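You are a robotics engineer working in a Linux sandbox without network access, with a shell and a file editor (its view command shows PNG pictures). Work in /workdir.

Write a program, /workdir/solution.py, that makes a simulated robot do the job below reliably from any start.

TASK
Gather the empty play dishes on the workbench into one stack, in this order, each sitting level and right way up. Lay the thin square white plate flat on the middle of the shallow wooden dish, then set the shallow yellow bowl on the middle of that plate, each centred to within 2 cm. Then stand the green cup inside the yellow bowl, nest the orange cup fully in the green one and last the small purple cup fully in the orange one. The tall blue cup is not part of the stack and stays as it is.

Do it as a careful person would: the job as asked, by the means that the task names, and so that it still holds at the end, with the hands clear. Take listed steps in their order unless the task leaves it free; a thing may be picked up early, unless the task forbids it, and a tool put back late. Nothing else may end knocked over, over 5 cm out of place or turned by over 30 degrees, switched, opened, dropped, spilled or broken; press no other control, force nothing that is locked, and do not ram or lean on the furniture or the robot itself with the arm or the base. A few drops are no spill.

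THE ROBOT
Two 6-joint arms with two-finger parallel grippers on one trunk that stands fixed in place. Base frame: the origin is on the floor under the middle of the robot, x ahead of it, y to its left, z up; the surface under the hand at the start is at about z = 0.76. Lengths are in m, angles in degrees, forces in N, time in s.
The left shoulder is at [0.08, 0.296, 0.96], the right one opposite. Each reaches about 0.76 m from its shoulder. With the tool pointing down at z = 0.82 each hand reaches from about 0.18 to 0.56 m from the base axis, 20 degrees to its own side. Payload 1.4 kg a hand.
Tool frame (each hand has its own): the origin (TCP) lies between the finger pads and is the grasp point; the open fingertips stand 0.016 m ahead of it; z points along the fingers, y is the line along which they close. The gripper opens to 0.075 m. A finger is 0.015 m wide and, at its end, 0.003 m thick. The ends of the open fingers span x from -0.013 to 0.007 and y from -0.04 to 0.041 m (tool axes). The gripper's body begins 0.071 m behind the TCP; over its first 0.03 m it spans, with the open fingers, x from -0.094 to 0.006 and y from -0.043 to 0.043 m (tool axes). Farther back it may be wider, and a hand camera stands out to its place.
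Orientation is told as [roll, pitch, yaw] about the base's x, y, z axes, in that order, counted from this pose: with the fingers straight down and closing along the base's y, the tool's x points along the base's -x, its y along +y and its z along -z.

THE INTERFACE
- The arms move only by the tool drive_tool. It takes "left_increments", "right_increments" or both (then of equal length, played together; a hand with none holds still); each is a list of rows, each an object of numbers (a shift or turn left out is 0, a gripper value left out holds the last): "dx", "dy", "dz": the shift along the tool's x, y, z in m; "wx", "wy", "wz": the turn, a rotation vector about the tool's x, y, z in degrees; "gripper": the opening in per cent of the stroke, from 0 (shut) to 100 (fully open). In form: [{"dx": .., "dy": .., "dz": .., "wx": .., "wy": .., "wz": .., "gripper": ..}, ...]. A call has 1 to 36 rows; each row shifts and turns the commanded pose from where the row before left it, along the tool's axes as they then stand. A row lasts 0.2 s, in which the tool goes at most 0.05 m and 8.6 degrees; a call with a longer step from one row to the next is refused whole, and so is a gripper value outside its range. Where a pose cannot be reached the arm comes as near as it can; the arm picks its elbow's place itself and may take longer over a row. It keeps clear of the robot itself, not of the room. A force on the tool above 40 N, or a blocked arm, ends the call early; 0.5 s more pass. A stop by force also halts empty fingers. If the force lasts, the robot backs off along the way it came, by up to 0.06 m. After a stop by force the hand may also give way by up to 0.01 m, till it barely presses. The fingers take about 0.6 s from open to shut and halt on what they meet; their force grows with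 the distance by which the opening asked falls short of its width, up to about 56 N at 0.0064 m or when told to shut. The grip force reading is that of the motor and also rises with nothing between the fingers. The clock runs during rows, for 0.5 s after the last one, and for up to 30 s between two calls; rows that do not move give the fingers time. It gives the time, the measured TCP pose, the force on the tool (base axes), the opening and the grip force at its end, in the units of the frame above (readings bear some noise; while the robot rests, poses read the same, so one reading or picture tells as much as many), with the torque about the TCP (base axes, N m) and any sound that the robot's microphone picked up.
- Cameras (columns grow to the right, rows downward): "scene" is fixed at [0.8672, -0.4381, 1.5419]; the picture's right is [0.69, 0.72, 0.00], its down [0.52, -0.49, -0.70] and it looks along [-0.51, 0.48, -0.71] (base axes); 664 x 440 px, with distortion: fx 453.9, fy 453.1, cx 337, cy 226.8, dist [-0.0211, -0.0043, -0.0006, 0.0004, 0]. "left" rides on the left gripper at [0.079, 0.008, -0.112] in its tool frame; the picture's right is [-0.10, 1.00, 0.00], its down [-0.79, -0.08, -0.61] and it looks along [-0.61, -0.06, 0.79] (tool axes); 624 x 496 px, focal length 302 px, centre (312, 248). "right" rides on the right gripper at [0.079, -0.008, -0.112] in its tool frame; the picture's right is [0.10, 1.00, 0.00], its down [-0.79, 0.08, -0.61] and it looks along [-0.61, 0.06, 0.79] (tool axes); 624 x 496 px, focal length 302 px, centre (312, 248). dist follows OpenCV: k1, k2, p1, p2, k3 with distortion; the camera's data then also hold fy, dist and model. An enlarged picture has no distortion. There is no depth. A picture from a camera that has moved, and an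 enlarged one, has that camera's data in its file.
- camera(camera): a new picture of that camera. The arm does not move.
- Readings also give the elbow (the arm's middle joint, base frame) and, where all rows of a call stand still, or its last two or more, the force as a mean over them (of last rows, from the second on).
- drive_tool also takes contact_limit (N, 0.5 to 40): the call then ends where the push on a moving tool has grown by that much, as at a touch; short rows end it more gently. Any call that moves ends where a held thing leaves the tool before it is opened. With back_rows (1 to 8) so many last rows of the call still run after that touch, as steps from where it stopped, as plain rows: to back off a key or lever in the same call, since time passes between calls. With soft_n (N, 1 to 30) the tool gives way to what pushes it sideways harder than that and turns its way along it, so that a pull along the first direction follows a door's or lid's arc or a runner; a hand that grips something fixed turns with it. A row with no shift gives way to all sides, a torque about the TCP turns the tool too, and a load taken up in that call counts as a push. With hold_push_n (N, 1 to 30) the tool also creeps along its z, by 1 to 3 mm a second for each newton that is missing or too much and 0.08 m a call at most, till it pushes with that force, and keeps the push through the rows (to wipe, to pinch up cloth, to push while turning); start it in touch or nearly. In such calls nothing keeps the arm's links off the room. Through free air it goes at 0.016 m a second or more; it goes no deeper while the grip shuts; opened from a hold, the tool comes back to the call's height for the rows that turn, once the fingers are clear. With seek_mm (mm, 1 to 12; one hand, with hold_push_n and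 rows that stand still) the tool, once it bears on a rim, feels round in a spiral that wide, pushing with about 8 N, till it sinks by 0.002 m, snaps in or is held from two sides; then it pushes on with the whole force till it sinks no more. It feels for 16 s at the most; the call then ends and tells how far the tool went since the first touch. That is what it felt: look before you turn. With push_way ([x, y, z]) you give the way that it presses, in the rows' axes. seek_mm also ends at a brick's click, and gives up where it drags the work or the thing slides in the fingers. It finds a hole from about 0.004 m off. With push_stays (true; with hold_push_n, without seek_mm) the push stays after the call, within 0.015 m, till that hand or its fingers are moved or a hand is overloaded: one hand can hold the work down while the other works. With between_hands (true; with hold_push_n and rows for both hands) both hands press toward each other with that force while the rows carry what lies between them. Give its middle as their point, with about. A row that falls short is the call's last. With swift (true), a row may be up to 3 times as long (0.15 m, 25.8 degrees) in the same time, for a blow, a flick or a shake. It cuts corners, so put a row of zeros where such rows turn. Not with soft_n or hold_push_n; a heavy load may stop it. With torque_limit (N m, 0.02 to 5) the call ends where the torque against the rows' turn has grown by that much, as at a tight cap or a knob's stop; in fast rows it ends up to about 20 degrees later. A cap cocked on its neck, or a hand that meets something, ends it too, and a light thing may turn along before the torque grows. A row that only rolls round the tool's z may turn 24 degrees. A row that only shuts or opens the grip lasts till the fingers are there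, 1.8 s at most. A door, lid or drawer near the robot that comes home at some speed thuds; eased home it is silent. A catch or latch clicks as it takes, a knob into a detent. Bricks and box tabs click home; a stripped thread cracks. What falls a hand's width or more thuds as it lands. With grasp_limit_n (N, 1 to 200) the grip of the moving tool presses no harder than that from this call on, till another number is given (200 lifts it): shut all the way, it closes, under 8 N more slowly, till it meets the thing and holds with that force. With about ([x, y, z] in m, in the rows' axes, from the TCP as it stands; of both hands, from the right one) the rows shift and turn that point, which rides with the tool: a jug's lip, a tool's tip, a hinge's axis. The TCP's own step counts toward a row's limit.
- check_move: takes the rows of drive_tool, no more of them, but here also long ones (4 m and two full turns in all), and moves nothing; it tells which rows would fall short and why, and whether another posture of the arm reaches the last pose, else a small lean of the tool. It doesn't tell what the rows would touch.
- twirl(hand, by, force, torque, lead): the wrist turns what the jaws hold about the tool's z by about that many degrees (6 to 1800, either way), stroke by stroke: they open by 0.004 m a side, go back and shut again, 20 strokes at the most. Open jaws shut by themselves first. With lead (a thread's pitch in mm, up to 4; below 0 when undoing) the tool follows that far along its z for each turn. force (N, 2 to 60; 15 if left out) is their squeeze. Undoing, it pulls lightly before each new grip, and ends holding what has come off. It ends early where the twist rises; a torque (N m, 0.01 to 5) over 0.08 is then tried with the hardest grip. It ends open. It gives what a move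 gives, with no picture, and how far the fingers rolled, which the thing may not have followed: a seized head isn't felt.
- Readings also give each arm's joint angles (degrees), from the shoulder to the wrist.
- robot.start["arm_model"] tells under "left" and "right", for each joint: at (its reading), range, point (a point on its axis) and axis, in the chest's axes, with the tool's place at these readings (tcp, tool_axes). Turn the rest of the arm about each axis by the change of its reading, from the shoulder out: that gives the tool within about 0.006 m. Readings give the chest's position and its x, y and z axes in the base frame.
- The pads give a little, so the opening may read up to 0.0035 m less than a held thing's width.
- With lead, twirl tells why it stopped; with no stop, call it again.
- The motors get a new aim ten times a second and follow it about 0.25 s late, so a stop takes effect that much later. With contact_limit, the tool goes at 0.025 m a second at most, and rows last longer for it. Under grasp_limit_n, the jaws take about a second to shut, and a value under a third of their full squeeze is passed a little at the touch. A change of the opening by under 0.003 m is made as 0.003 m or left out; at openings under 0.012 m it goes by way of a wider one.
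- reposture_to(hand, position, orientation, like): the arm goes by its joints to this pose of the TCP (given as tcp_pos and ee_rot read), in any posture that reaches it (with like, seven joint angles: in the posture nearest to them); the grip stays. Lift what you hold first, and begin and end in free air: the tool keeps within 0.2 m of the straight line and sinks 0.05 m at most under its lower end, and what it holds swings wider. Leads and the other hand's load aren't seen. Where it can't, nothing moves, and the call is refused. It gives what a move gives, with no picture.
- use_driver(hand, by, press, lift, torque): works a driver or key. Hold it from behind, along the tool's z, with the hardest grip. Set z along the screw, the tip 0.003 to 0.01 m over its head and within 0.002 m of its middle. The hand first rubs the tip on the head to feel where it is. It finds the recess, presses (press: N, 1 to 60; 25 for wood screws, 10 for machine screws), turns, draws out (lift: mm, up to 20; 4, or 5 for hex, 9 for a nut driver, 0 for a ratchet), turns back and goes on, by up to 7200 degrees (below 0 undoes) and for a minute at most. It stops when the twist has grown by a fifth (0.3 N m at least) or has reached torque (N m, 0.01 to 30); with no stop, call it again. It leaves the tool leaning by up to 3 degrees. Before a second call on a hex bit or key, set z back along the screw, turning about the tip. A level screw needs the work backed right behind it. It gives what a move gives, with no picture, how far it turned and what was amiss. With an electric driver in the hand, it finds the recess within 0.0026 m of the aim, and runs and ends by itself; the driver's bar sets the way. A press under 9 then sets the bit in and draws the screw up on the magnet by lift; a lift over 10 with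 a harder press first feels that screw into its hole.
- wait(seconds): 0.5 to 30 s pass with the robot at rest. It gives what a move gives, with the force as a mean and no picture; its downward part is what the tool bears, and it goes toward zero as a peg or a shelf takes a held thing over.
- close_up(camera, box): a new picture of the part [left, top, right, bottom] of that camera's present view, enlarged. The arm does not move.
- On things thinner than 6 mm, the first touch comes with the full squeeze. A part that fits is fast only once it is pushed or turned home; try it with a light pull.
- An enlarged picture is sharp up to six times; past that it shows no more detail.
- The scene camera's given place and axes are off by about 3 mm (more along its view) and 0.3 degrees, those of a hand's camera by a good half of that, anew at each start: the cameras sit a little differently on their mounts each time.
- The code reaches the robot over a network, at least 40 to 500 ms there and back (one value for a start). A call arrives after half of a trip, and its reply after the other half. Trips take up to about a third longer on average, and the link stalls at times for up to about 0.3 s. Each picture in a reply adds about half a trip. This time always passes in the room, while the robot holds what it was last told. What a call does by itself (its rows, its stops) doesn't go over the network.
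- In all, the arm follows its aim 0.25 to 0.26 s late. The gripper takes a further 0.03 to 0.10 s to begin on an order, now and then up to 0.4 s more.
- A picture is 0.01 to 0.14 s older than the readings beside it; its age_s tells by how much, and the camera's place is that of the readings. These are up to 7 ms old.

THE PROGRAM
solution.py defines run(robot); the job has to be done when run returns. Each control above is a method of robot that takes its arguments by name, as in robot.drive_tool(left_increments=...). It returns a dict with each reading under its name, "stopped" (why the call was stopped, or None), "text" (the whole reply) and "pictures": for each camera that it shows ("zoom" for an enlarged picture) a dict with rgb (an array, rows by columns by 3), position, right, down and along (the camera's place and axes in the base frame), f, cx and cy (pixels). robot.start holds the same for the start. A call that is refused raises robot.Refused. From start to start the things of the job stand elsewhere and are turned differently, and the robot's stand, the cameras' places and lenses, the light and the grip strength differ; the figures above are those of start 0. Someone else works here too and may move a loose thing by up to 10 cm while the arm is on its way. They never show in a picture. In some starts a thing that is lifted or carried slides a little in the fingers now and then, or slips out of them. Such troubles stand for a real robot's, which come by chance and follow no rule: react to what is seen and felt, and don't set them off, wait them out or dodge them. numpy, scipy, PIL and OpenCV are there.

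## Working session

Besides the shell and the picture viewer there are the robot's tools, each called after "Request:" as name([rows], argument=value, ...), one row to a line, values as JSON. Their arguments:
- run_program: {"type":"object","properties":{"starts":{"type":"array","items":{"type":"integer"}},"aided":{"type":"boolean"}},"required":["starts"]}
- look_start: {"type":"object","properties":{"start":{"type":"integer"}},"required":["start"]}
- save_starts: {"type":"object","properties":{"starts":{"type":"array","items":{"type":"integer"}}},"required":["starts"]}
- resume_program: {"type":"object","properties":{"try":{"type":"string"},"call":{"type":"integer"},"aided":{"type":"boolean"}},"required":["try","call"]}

Start 0 reads:
clock: 0.0
left_tcp_pos: [0.3068, 0.2465, 1.0115]
left_ee_rot: [-0.4, 0.1, -0.1]
left_contact_force: [-0.8, 0.1, -0.2]
left_ft_torque: [0.01, 0.02, 0.01]
left_opening: 0.075
left_gripper_force: 0.2
left_joint angles: [10.2, 5.5, 0.0, 91.8, 82.8, 89.6, 10.2]
left_elbow: [0.104, 0.292, 1.2231]
right_tcp_pos: [0.3983, -0.2971, 0.8849]
right_ee_rot: [0.4, -0.4, 0.6]
right_contact_force: [1.1, -0.1, 0.1]
right_ft_torque: [-0.02, -0.04, -0.01]
right_opening: 0.075
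right_gripper_force: 0.0
right_joint angles: [0.3, 26.7, 0.0, 93.2, 59.7, 89.6, -0.3]
right_elbow: [0.1992, -0.2989, 1.196]
chest position: [0.0, 0.0, 0.9599]
chest axes: [[1.0, 0.0, 0.0], [0.0, 1.0, 0.0], [0.0, 0.0, 1.0]]
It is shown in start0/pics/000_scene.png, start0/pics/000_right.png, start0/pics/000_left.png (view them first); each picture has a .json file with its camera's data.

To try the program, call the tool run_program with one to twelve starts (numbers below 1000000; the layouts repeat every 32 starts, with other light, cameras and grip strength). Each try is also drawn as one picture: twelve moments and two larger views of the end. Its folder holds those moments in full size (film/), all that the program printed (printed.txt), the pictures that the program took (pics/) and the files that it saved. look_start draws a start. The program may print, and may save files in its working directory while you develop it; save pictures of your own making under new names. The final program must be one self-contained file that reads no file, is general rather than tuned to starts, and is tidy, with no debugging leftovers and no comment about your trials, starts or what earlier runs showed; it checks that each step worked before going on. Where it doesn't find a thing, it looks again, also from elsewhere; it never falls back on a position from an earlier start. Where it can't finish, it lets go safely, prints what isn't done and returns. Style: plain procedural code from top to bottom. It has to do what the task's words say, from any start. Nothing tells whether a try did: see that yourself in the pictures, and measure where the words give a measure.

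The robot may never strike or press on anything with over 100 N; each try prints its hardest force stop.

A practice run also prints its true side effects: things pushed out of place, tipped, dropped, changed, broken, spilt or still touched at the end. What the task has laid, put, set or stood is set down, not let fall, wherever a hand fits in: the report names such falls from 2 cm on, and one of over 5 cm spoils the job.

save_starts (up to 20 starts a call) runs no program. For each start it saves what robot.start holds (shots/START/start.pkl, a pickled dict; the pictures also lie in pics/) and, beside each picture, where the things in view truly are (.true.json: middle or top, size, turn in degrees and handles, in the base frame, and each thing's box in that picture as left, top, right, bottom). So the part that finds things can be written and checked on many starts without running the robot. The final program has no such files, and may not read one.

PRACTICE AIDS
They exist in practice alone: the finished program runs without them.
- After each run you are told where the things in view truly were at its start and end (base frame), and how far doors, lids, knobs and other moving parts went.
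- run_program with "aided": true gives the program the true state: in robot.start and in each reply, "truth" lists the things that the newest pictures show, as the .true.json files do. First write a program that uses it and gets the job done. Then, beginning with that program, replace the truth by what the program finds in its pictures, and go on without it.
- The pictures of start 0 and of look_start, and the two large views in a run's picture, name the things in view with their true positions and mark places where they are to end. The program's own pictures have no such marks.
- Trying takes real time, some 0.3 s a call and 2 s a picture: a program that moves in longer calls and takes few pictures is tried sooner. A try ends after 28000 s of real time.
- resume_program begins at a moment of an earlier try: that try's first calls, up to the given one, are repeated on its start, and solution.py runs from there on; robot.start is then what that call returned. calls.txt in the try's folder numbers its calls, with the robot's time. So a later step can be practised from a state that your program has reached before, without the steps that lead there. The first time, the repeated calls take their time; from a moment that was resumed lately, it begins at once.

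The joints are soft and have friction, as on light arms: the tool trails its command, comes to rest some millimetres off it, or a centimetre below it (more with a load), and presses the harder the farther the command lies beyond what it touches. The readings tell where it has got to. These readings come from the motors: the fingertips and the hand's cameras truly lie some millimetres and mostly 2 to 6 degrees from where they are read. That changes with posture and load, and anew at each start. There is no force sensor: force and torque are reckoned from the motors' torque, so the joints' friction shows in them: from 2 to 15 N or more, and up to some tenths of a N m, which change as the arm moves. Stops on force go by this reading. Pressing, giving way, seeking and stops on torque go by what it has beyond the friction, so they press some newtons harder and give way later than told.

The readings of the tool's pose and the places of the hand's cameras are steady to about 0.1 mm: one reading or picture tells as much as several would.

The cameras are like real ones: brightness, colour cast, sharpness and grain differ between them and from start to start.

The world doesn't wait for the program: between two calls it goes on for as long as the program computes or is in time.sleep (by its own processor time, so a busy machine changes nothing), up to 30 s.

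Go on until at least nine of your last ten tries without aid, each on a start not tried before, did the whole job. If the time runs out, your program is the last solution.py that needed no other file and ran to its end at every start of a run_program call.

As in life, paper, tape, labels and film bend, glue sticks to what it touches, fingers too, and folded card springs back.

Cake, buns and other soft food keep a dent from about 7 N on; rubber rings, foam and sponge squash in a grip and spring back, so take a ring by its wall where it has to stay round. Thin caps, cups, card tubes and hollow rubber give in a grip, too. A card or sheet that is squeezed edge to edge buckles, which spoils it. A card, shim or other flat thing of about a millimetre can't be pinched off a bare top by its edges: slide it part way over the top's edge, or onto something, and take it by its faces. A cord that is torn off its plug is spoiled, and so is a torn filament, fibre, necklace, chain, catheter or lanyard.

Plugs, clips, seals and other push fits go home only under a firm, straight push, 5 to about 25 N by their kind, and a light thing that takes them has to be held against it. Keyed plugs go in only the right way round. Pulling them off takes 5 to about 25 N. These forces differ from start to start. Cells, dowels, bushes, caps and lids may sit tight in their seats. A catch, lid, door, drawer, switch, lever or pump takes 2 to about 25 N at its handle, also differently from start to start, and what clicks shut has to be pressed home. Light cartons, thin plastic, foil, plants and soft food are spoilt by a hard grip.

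```bash
cd /workdir; ls -laR . | head -50; cat start0/pics/*.json; nproc; free -g; python3 -c "import cv2, scipy, numpy; print(cv2.__version__, scipy.__version__, numpy.__version__)"; pip list 2>/dev/null
```

```text
.:
total 16
drwxr-xr-x  4 agent agent 4096 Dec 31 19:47 .
drwxr-xr-x 22 root  root  4096 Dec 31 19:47 ..
drwxr-xr-x  2 agent agent 4096 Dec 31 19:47 pics
drwxr-xr-x  3 agent agent 4096 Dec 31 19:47 start0

./pics:
total 8
drwxr-xr-x 2 agent agent 4096 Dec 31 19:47 .
drwxr-xr-x 4 agent agent 4096 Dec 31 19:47 ..

./start0:
total 12
drwxr-xr-x 3 agent agent 4096 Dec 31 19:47 .
drwxr-xr-x 4 agent agent 4096 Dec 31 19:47 ..
drwxr-xr-x 2 agent agent 4096 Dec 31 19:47 pics

./start0/pics:
total 1260
drwxr-xr-x 2 agent agent   4096 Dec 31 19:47 .
drwxr-xr-x 3 agent agent   4096 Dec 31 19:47 ..
-rw-r--r-- 1 agent agent    198 Jan  1  1970 000_left.json
-rw-r--r-- 1 agent agent 403640 Jan  1  1970 000_left.png
-rw-r--r-- 1 agent agent    195 Jan  1  1970 000_right.json
-rw-r--r-- 1 agent agent 414381 Jan  1  1970 000_right.png
-rw-r--r-- 1 agent agent    276 Jan  1  1970 000_scene.json
-rw-r--r-- 1 agent agent 444850 Jan  1  1970 000_scene.png
{"position": [0.2287, 0.2552, 1.1235], "right": [0.0975, 0.9952, -0.0081], "down": [0.7891, -0.0723, 0.61], "along": [0.6065, -0.0658, -0.7923], "f": 301.8, "cx": 312.0, "cy": 248.0, "age_s": 0.112}{"position": [0.3185, -0.3065, 0.9967], "right": [-0.1093, 0.994, 0.005], "down": [0.783, 0.083, 0.6165], "along": [0.6123, 0.0712, -0.7873], "f": 301.8, "cx": 312.0, "cy": 248.0, "age_s": 0.109}{"position": [0.8672, -0.4381, 1.5419], "right": [0.69, 0.7238, 0.0], "down": [0.5166, -0.4925, -0.7004], "along": [-0.5069, 0.4833, -0.7138], "f": 453.9, "cx": 337.0, "cy": 226.8, "fy": 453.1, "dist": [-0.0211, -0.0043, -0.0006, 0.0004, 0],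 "model": "radial", "age_s": 0.117}2
               total        used        free      shared  buff/cache   available
Mem:               3           0           3           0           0           3
Swap:              0           0           0
4.12.0 1.16.1 2.3.5
```

View /workdir/start0/pics/000_scene.png

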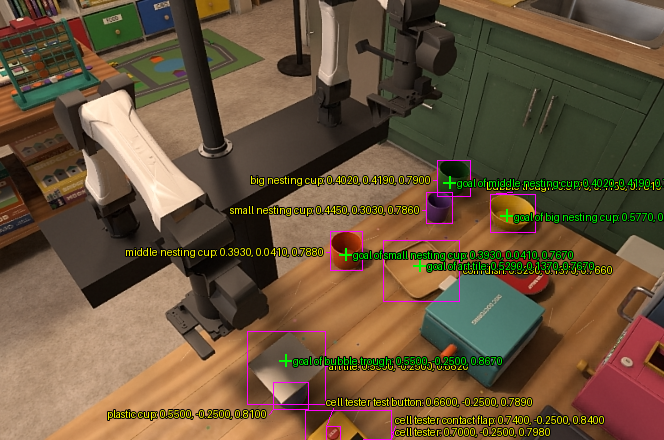

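View /workdir/start0/pics/000_right.png

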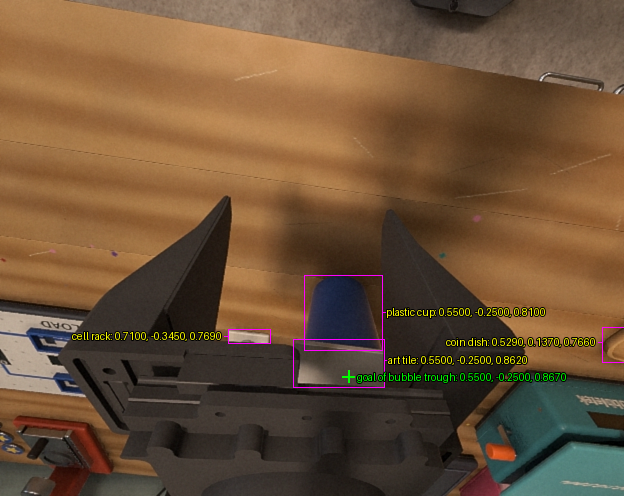

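View /workdir/start0/pics/000_left.png

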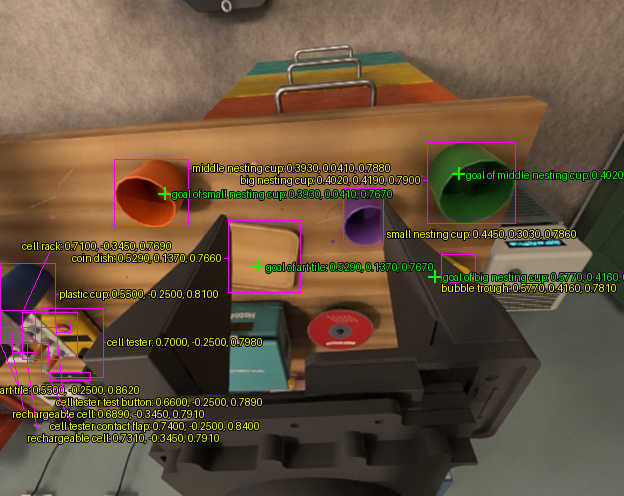

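Request:
save_starts(starts=[0,1,2,3,4,5,6,7,8,9,10,11,12,13,14,15,16,17,18,19])

```text
shots/0: start.pkl, pics/000_scene.true.json, pics/000_right.true.json, pics/000_left.true.json
shots/1: start.pkl, pics/000_scene.true.json, pics/000_right.true.json, pics/000_left.true.json
shots/2: start.pkl, pics/000_scene.true.json, pics/000_right.true.json, pics/000_left.true.json
shots/3: start.pkl, pics/000_scene.true.json, pics/000_right.true.json, pics/000_left.true.json
shots/4: start.pkl, pics/000_scene.true.json, pics/000_right.true.json, pics/000_left.true.json
shots/5: start.pkl, pics/000_scene.true.json, pics/000_right.true.json, pics/000_left.true.json
shots/6: start.pkl, pics/000_scene.true.json, pics/000_right.true.json, pics/000_left.true.json
shots/7: start.pkl, pics/000_scene.true.json, pics/000_right.true.json, pics/000_left.true.json
shots/8: start.pkl, pics/000_scene.true.json, pics/000_right.true.json, pics/000_left.true.json
shots/9: start.pkl, pics/000_scene.true.json, pics/000_right.true.json, pics/000_left.true.json
shots/10: start.pkl, pics/000_scene.true.json, pics/000_right.true.json, pics/000_left.true.json
shots/11: start.pkl, pics/000_scene.true.json, pics/000_right.true.json, pics/000_left.true.json
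shots/12: start.pkl, pics/000_scene.true.json, pics/000_right.true.json, pics/000_left.true.json
shots/13: start.pkl, pics/000_scene.true.json, pics/000_right.true.json, pics/000_left.true.json
shots/14: start.pkl, pics/000_scene.true.json, pics/000_right.true.json, pics/000_left.true.json
shots/15: start.pkl, pics/000_scene.true.json, pics/000_right.true.json, pics/000_left.true.json
shots/16: start.pkl, pics/000_scene.true.json, pics/000_right.true.json, pics/000_left.true.json
shots/17: start.pkl, pics/000_scene.true.json, pics/000_right.true.json, pics/000_left.true.json
shots/18: start.pkl, pics/000_scene.true.json, pics/000_right.true.json, pics/000_left.true.json
shots/19: start.pkl, pics/000_scene.true.json, pics/000_right.true.json, pics/000_left.true.json
```

```bash
cd /workdir; ls -R shots/0; cat shots/0/pics/000_scene.true.json; python3 -c "
import pickle
d=pickle.load(open('shots/0/start.pkl','rb'))
for k,v in d.items():
    if k=='pictures':
        for c,p in v.items(): print(c,{a:(b if a!='rgb' else b.shape) for a,b in p.items()})
    else: print(k,':',v)
"
```

```text
shots/0:
pics
start.pkl

shots/0/pics:
000_left.json
000_left.png
000_left.true.json
000_right.json
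000_right.png
000_right.true.json
000_scene.json
000_scene.png
000_scene.true.json
{"time_s": 0.0, "things": [{"name": "art tile", "centre": [0.55, -0.25, 0.862], "size": [0.09, 0.09, 0.004], "yaw": 90.0, "tilt": 0, "foot_top_z": [0.86, 0.864], "box": [247, 331, 325, 404]}, {"name": "coin dish", "centre": [0.529, 0.137, 0.766], "size": [0.13, 0.13, 0.012], "yaw": 78.0, "tilt": 0, "foot_top_z": [0.76, 0.772], "box": [383, 240, 459, 301]}, {"name": "bubble trough", "centre": [0.577, 0.416, 0.781], "size": [0.106, 0.103, 0.041], "yaw": 52.0, "tilt": 0, "foot_top_z": [0.76, 0.801], "box": [490, 194, 535, 232]}, {"name": "big nesting cup", "centre": [0.402, 0.419, 0.79], "size": [0.08, 0.078, 0.06], "yaw": 53.0, "tilt": 0, "foot_top_z": [0.76, 0.82], "box": [437, 160, 470, 196]}, {"name": "bubble cup", "top": [0.577, 0.416, 0.764], "size": [0.054, 0.054], "yaw": 52.0}, {"name": "middle nesting cup", "centre": [0.393, 0.041, 0.788], "size": [0.07, 0.068, 0.056], "yaw": 172.0, "tilt": 0, "foot_top_z": [0.76, 0.816], "box": [330, 231, 362, 270]}, {"name": "nest cup", "top": [0.402, 0.419, 0.764], "size": [0.05, 0.05], "yaw": 53.0}, {"name": "small nesting cup", "centre": [0.445, 0.303, 0.786], "size": [0.06, 0.058, 0.052], "yaw": 153.0, "tilt": 0, "foot_top_z": [0.76, 0.812], "box": [426, 192, 452, 223]}, {"name": "nest cup", "top": [0.393, 0.041, 0.764], "size": [0.043, 0.043], "yaw": 172.0}, {"name": "plastic cup", "centre": [0.55, -0.25, 0.81], "size": [0.074, 0.072, 0.1], "yaw": 90.0, "tilt": 0, "foot_top_z": [0.76, 0.86], "box": [273, 382, 308, 409]}, {"name": "cell tester test button", "centre": [0.66, -0.25, 0.789], "handles": [[0.66, -0.25, 0.791]], "moves": "slides", "axis": [0.0, 0.0, -1.0], "now": -0.0, "shut_open": [0.0, 0.003], "box": [326, 426, 340, 440]}, {"name":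 "rechargeable cell", "centre": [0.689, -0.345, 0.791], "size": [0.014, 0.014, 0.05], "yaw": -90.0, "tilt": 0, "foot_top_z": [0.766, 0.816]}, {"name": "cell tester", "centre": [0.7, -0.25, 0.798], "size": [0.075, 0.13, 0.077], "yaw": -90.0, "tilt": 0, "foot_top_z": [0.76, 0.837], "box": [305, 410, 391, 457]}, {"name": "cell rack", "centre": [0.71, -0.345, 0.769], "size": [0.05, 0.17, 0.018], "yaw": -90.0, "tilt": 0, "foot_top_z": [0.76, 0.778]}, {"name": "cell tester contact flap", "centre": [0.74, -0.25, 0.84], "handles": [[0.74, -0.279, 0.84]], "moves": "turns", "axis": [-1.0, 0.0, 0.0], "pivot": [0.74, -0.22, 0.84], "now": -0.0, "shut_open": [0.0, 115.0], "box": [363, 439, 391, 457]}, {"name": "rechargeable cell", "centre": [0.731, -0.345, 0.791], "size": [0.014, 0.014, 0.05], "yaw": -90.0, "tilt": 0, "foot_top_z": [0.766, 0.816]}]}stopped : None
text : clock: 0.0
left_tcp_pos: [0.3068, 0.2465, 1.0115]
left_ee_rot: [-0.4, 0.1, -0.1]
left_contact_force: [-0.8, 0.1, -0.2]
left_ft_torque: [0.01, 0.02, 0.01]
left_opening: 0.075
left_gripper_force: 0.2
left_joint angles: [10.2, 5.5, 0.0, 91.8, 82.8, 89.6, 10.2]
left_elbow: [0.104, 0.292, 1.2231]
right_tcp_pos: [0.3983, -0.2971, 0.8849]
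right_ee_rot: [0.4, -0.4, 0.6]
right_contact_force: [1.1, -0.1, 0.1]
right_ft_torque: [-0.02, -0.04, -0.01]
right_opening: 0.075
right_gripper_force: 0.0
right_joint angles: [0.3, 26.7, 0.0, 93.2, 59.7, 89.6, -0.3]
right_elbow: [0.1992, -0.2989, 1.196]
chest position: [0.0, 0.0, 0.9599]
chest axes: [[1.0, 0.0, 0.0], [0.0, 1.0, 0.0], [0.0, 0.0, 1.0]]
clock : 0.0
left_tcp_pos : [0.3068, 0.2465, 1.0115]
left_ee_rot : [-0.4, 0.1, -0.1]
left_contact_force : [-0.8, 0.1, -0.2]
left_ft_torque : [0.01, 0.02, 0.01]
left_opening : 0.075
left_gripper_force : 0.2
left_joint angles : [10.2, 5.5, 0.0, 91.8, 82.8, 89.6, 10.2]
left_elbow : [0.104, 0.292, 1.2231]
right_tcp_pos : [0.3983, -0.2971, 0.8849]
right_ee_rot : [0.4, -0.4, 0.6]
right_contact_force : [1.1, -0.1, 0.1]
right_ft_torque : [-0.02, -0.04, -0.01]
right_opening : 0.075
right_gripper_force : 0.0
right_joint angles : [0.3, 26.7, 0.0, 93.2, 59.7, 89.6, -0.3]
right_elbow : [0.1992, -0.2989, 1.196]
chest position : [0.0, 0.0, 0.9599]
chest axes : [[1.0, 0.0, 0.0], [0.0, 1.0, 0.0], [0.0, 0.0, 1.0]]
scene {'position': array([ 0.8672, -0.4381,  1.5419]), 'right': array([0.69  , 0.7238, 0.    ]), 'down': array([ 0.5166, -0.4925, -0.7004]), 'along': array([-0.5069,  0.4833, -0.7138]), 'f': 453.9, 'cx': 337.0, 'cy': 226.8, 'fy': 453.1, 'dist': array([-0.0211, -0.0043, -0.0006,  0.0004,  0.    ]), 'model': 'radial', 'age_s': 0.117, 'rgb': (440, 664, 3)}
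right {'position': array([ 0.3185, -0.3065,  0.9967]), 'right': array([-0.1093,  0.994 ,  0.005 ]), 'down': array([0.783 , 0.083 , 0.6165]), 'along': array([ 0.6123,  0.0712, -0.7873]), 'f': 301.8, 'cx': 312.0, 'cy': 248.0, 'age_s': 0.109, 'rgb': (496, 624, 3)}
left {'position': array([0.2287, 0.2552, 1.1235]), 'right': array([ 0.0975,  0.9952, -0.0081]), 'down': array([ 0.7891, -0.0723,  0.61  ]), 'along': array([ 0.6065, -0.0658, -0.7923]), 'f': 301.8, 'cx': 312.0, 'cy': 248.0, 'age_s': 0.112, 'rgb': (496, 624, 3)}
arm_model : {'left': {'at': [10.24, 5.48, 0.0, 91.76, 82.83, 89.61, 10.17], 'range': [[-148.0, 173.0], [-88.0, 118.0], [0.0, 0.0], [2.0, 175.0], [-88.0, 88.0], [2.0, 178.0], [-118.0, 118.0]], 'point': [[0.06, 0.3, -0.0409], [0.0797, 0.2964, 0.0], [0.0797, 0.2964, 0.0], [0.1045, 0.2919, 0.2628], [0.3511, 0.2474, 0.2915], [0.3899, 0.2404, 0.2174], [0.3509, 0.2472, 0.1822]], 'axis': [[0.0, 0.0, -1.0], [0.1779, 0.9841, 0.0], [0.0, 0.0, 0.0], [0.1779, 0.9841, 0.0], [0.1779, 0.9841, 0.0], [0.9841, -0.1779, -0.0011], [0.0023, 0.0066, 1.0]], 'slides': [False, False, False, False, False, False, False], 'tcp': [0.3066, 0.2464, 0.0513], 'tool_axes': [[-1.0, 0.0012, 0.0023], [0.0012, 1.0, -0.0066], [-0.0023, -0.0066, -1.0]]}, 'right': {'at': [0.33, 26.75, 0.0, 93.24, 59.65, 89.61, -0.3], 'range': [[-148.0, 173.0], [-88.0, 118.0], [0.0, 0.0], [2.0, 175.0], [-88.0, 88.0], [2.0, 178.0], [-118.0, 118.0]], 'point': [[0.06, -0.3, -0.0409], [0.08, -0.2999, 0.0], [0.08, -0.2999, 0.0], [0.1988, -0.2992, 0.2358], [0.441, -0.2978, 0.1653], [0.481, -0.2976, 0.0915], [0.4417, -0.2976, 0.056]], 'axis': [[0.0, 0.0, 1.0], [-0.0057, 1.0, 0.0], [0.0, 0.0, 0.0], [-0.0057, 1.0, 0.0], [-0.0057, 1.0, 0.0], [-1.0, -0.0057, -0.0064], [0.0063, 0.0069, -1.0]], 'slides': [False, False, False, False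, False, False, False], 'tcp': [0.3985, -0.2971, -0.0753], 'tool_axes': [[-0.9999, -0.011, -0.0064], [-0.011, 0.9999, 0.0068], [0.0063, 0.0069, -1.0]]}}
```

Request:
save_starts(starts=[20,21,22,23,24,25,26,27,28,29,30,31])

```text
shots/20: start.pkl, pics/000_scene.true.json, pics/000_right.true.json, pics/000_left.true.json
shots/21: start.pkl, pics/000_scene.true.json, pics/000_right.true.json, pics/000_left.true.json
shots/22: start.pkl, pics/000_scene.true.json, pics/000_right.true.json, pics/000_left.true.json
shots/23: start.pkl, pics/000_scene.true.json, pics/000_right.true.json, pics/000_left.true.json
shots/24: start.pkl, pics/000_scene.true.json, pics/000_right.true.json, pics/000_left.true.json
shots/25: start.pkl, pics/000_scene.true.json, pics/000_right.true.json, pics/000_left.true.json
shots/26: start.pkl, pics/000_scene.true.json, pics/000_right.true.json, pics/000_left.true.json
shots/27: start.pkl, pics/000_scene.true.json, pics/000_right.true.json, pics/000_left.true.json
shots/28: start.pkl, pics/000_scene.true.json, pics/000_right.true.json, pics/000_left.true.json
shots/29: start.pkl, pics/000_scene.true.json, pics/000_right.true.json, pics/000_left.true.json
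shots/30: start.pkl, pics/000_scene.true.json, pics/000_right.true.json, pics/000_left.true.json
shots/31: start.pkl, pics/000_scene.true.json, pics/000_right.true.json, pics/000_left.true.json
```

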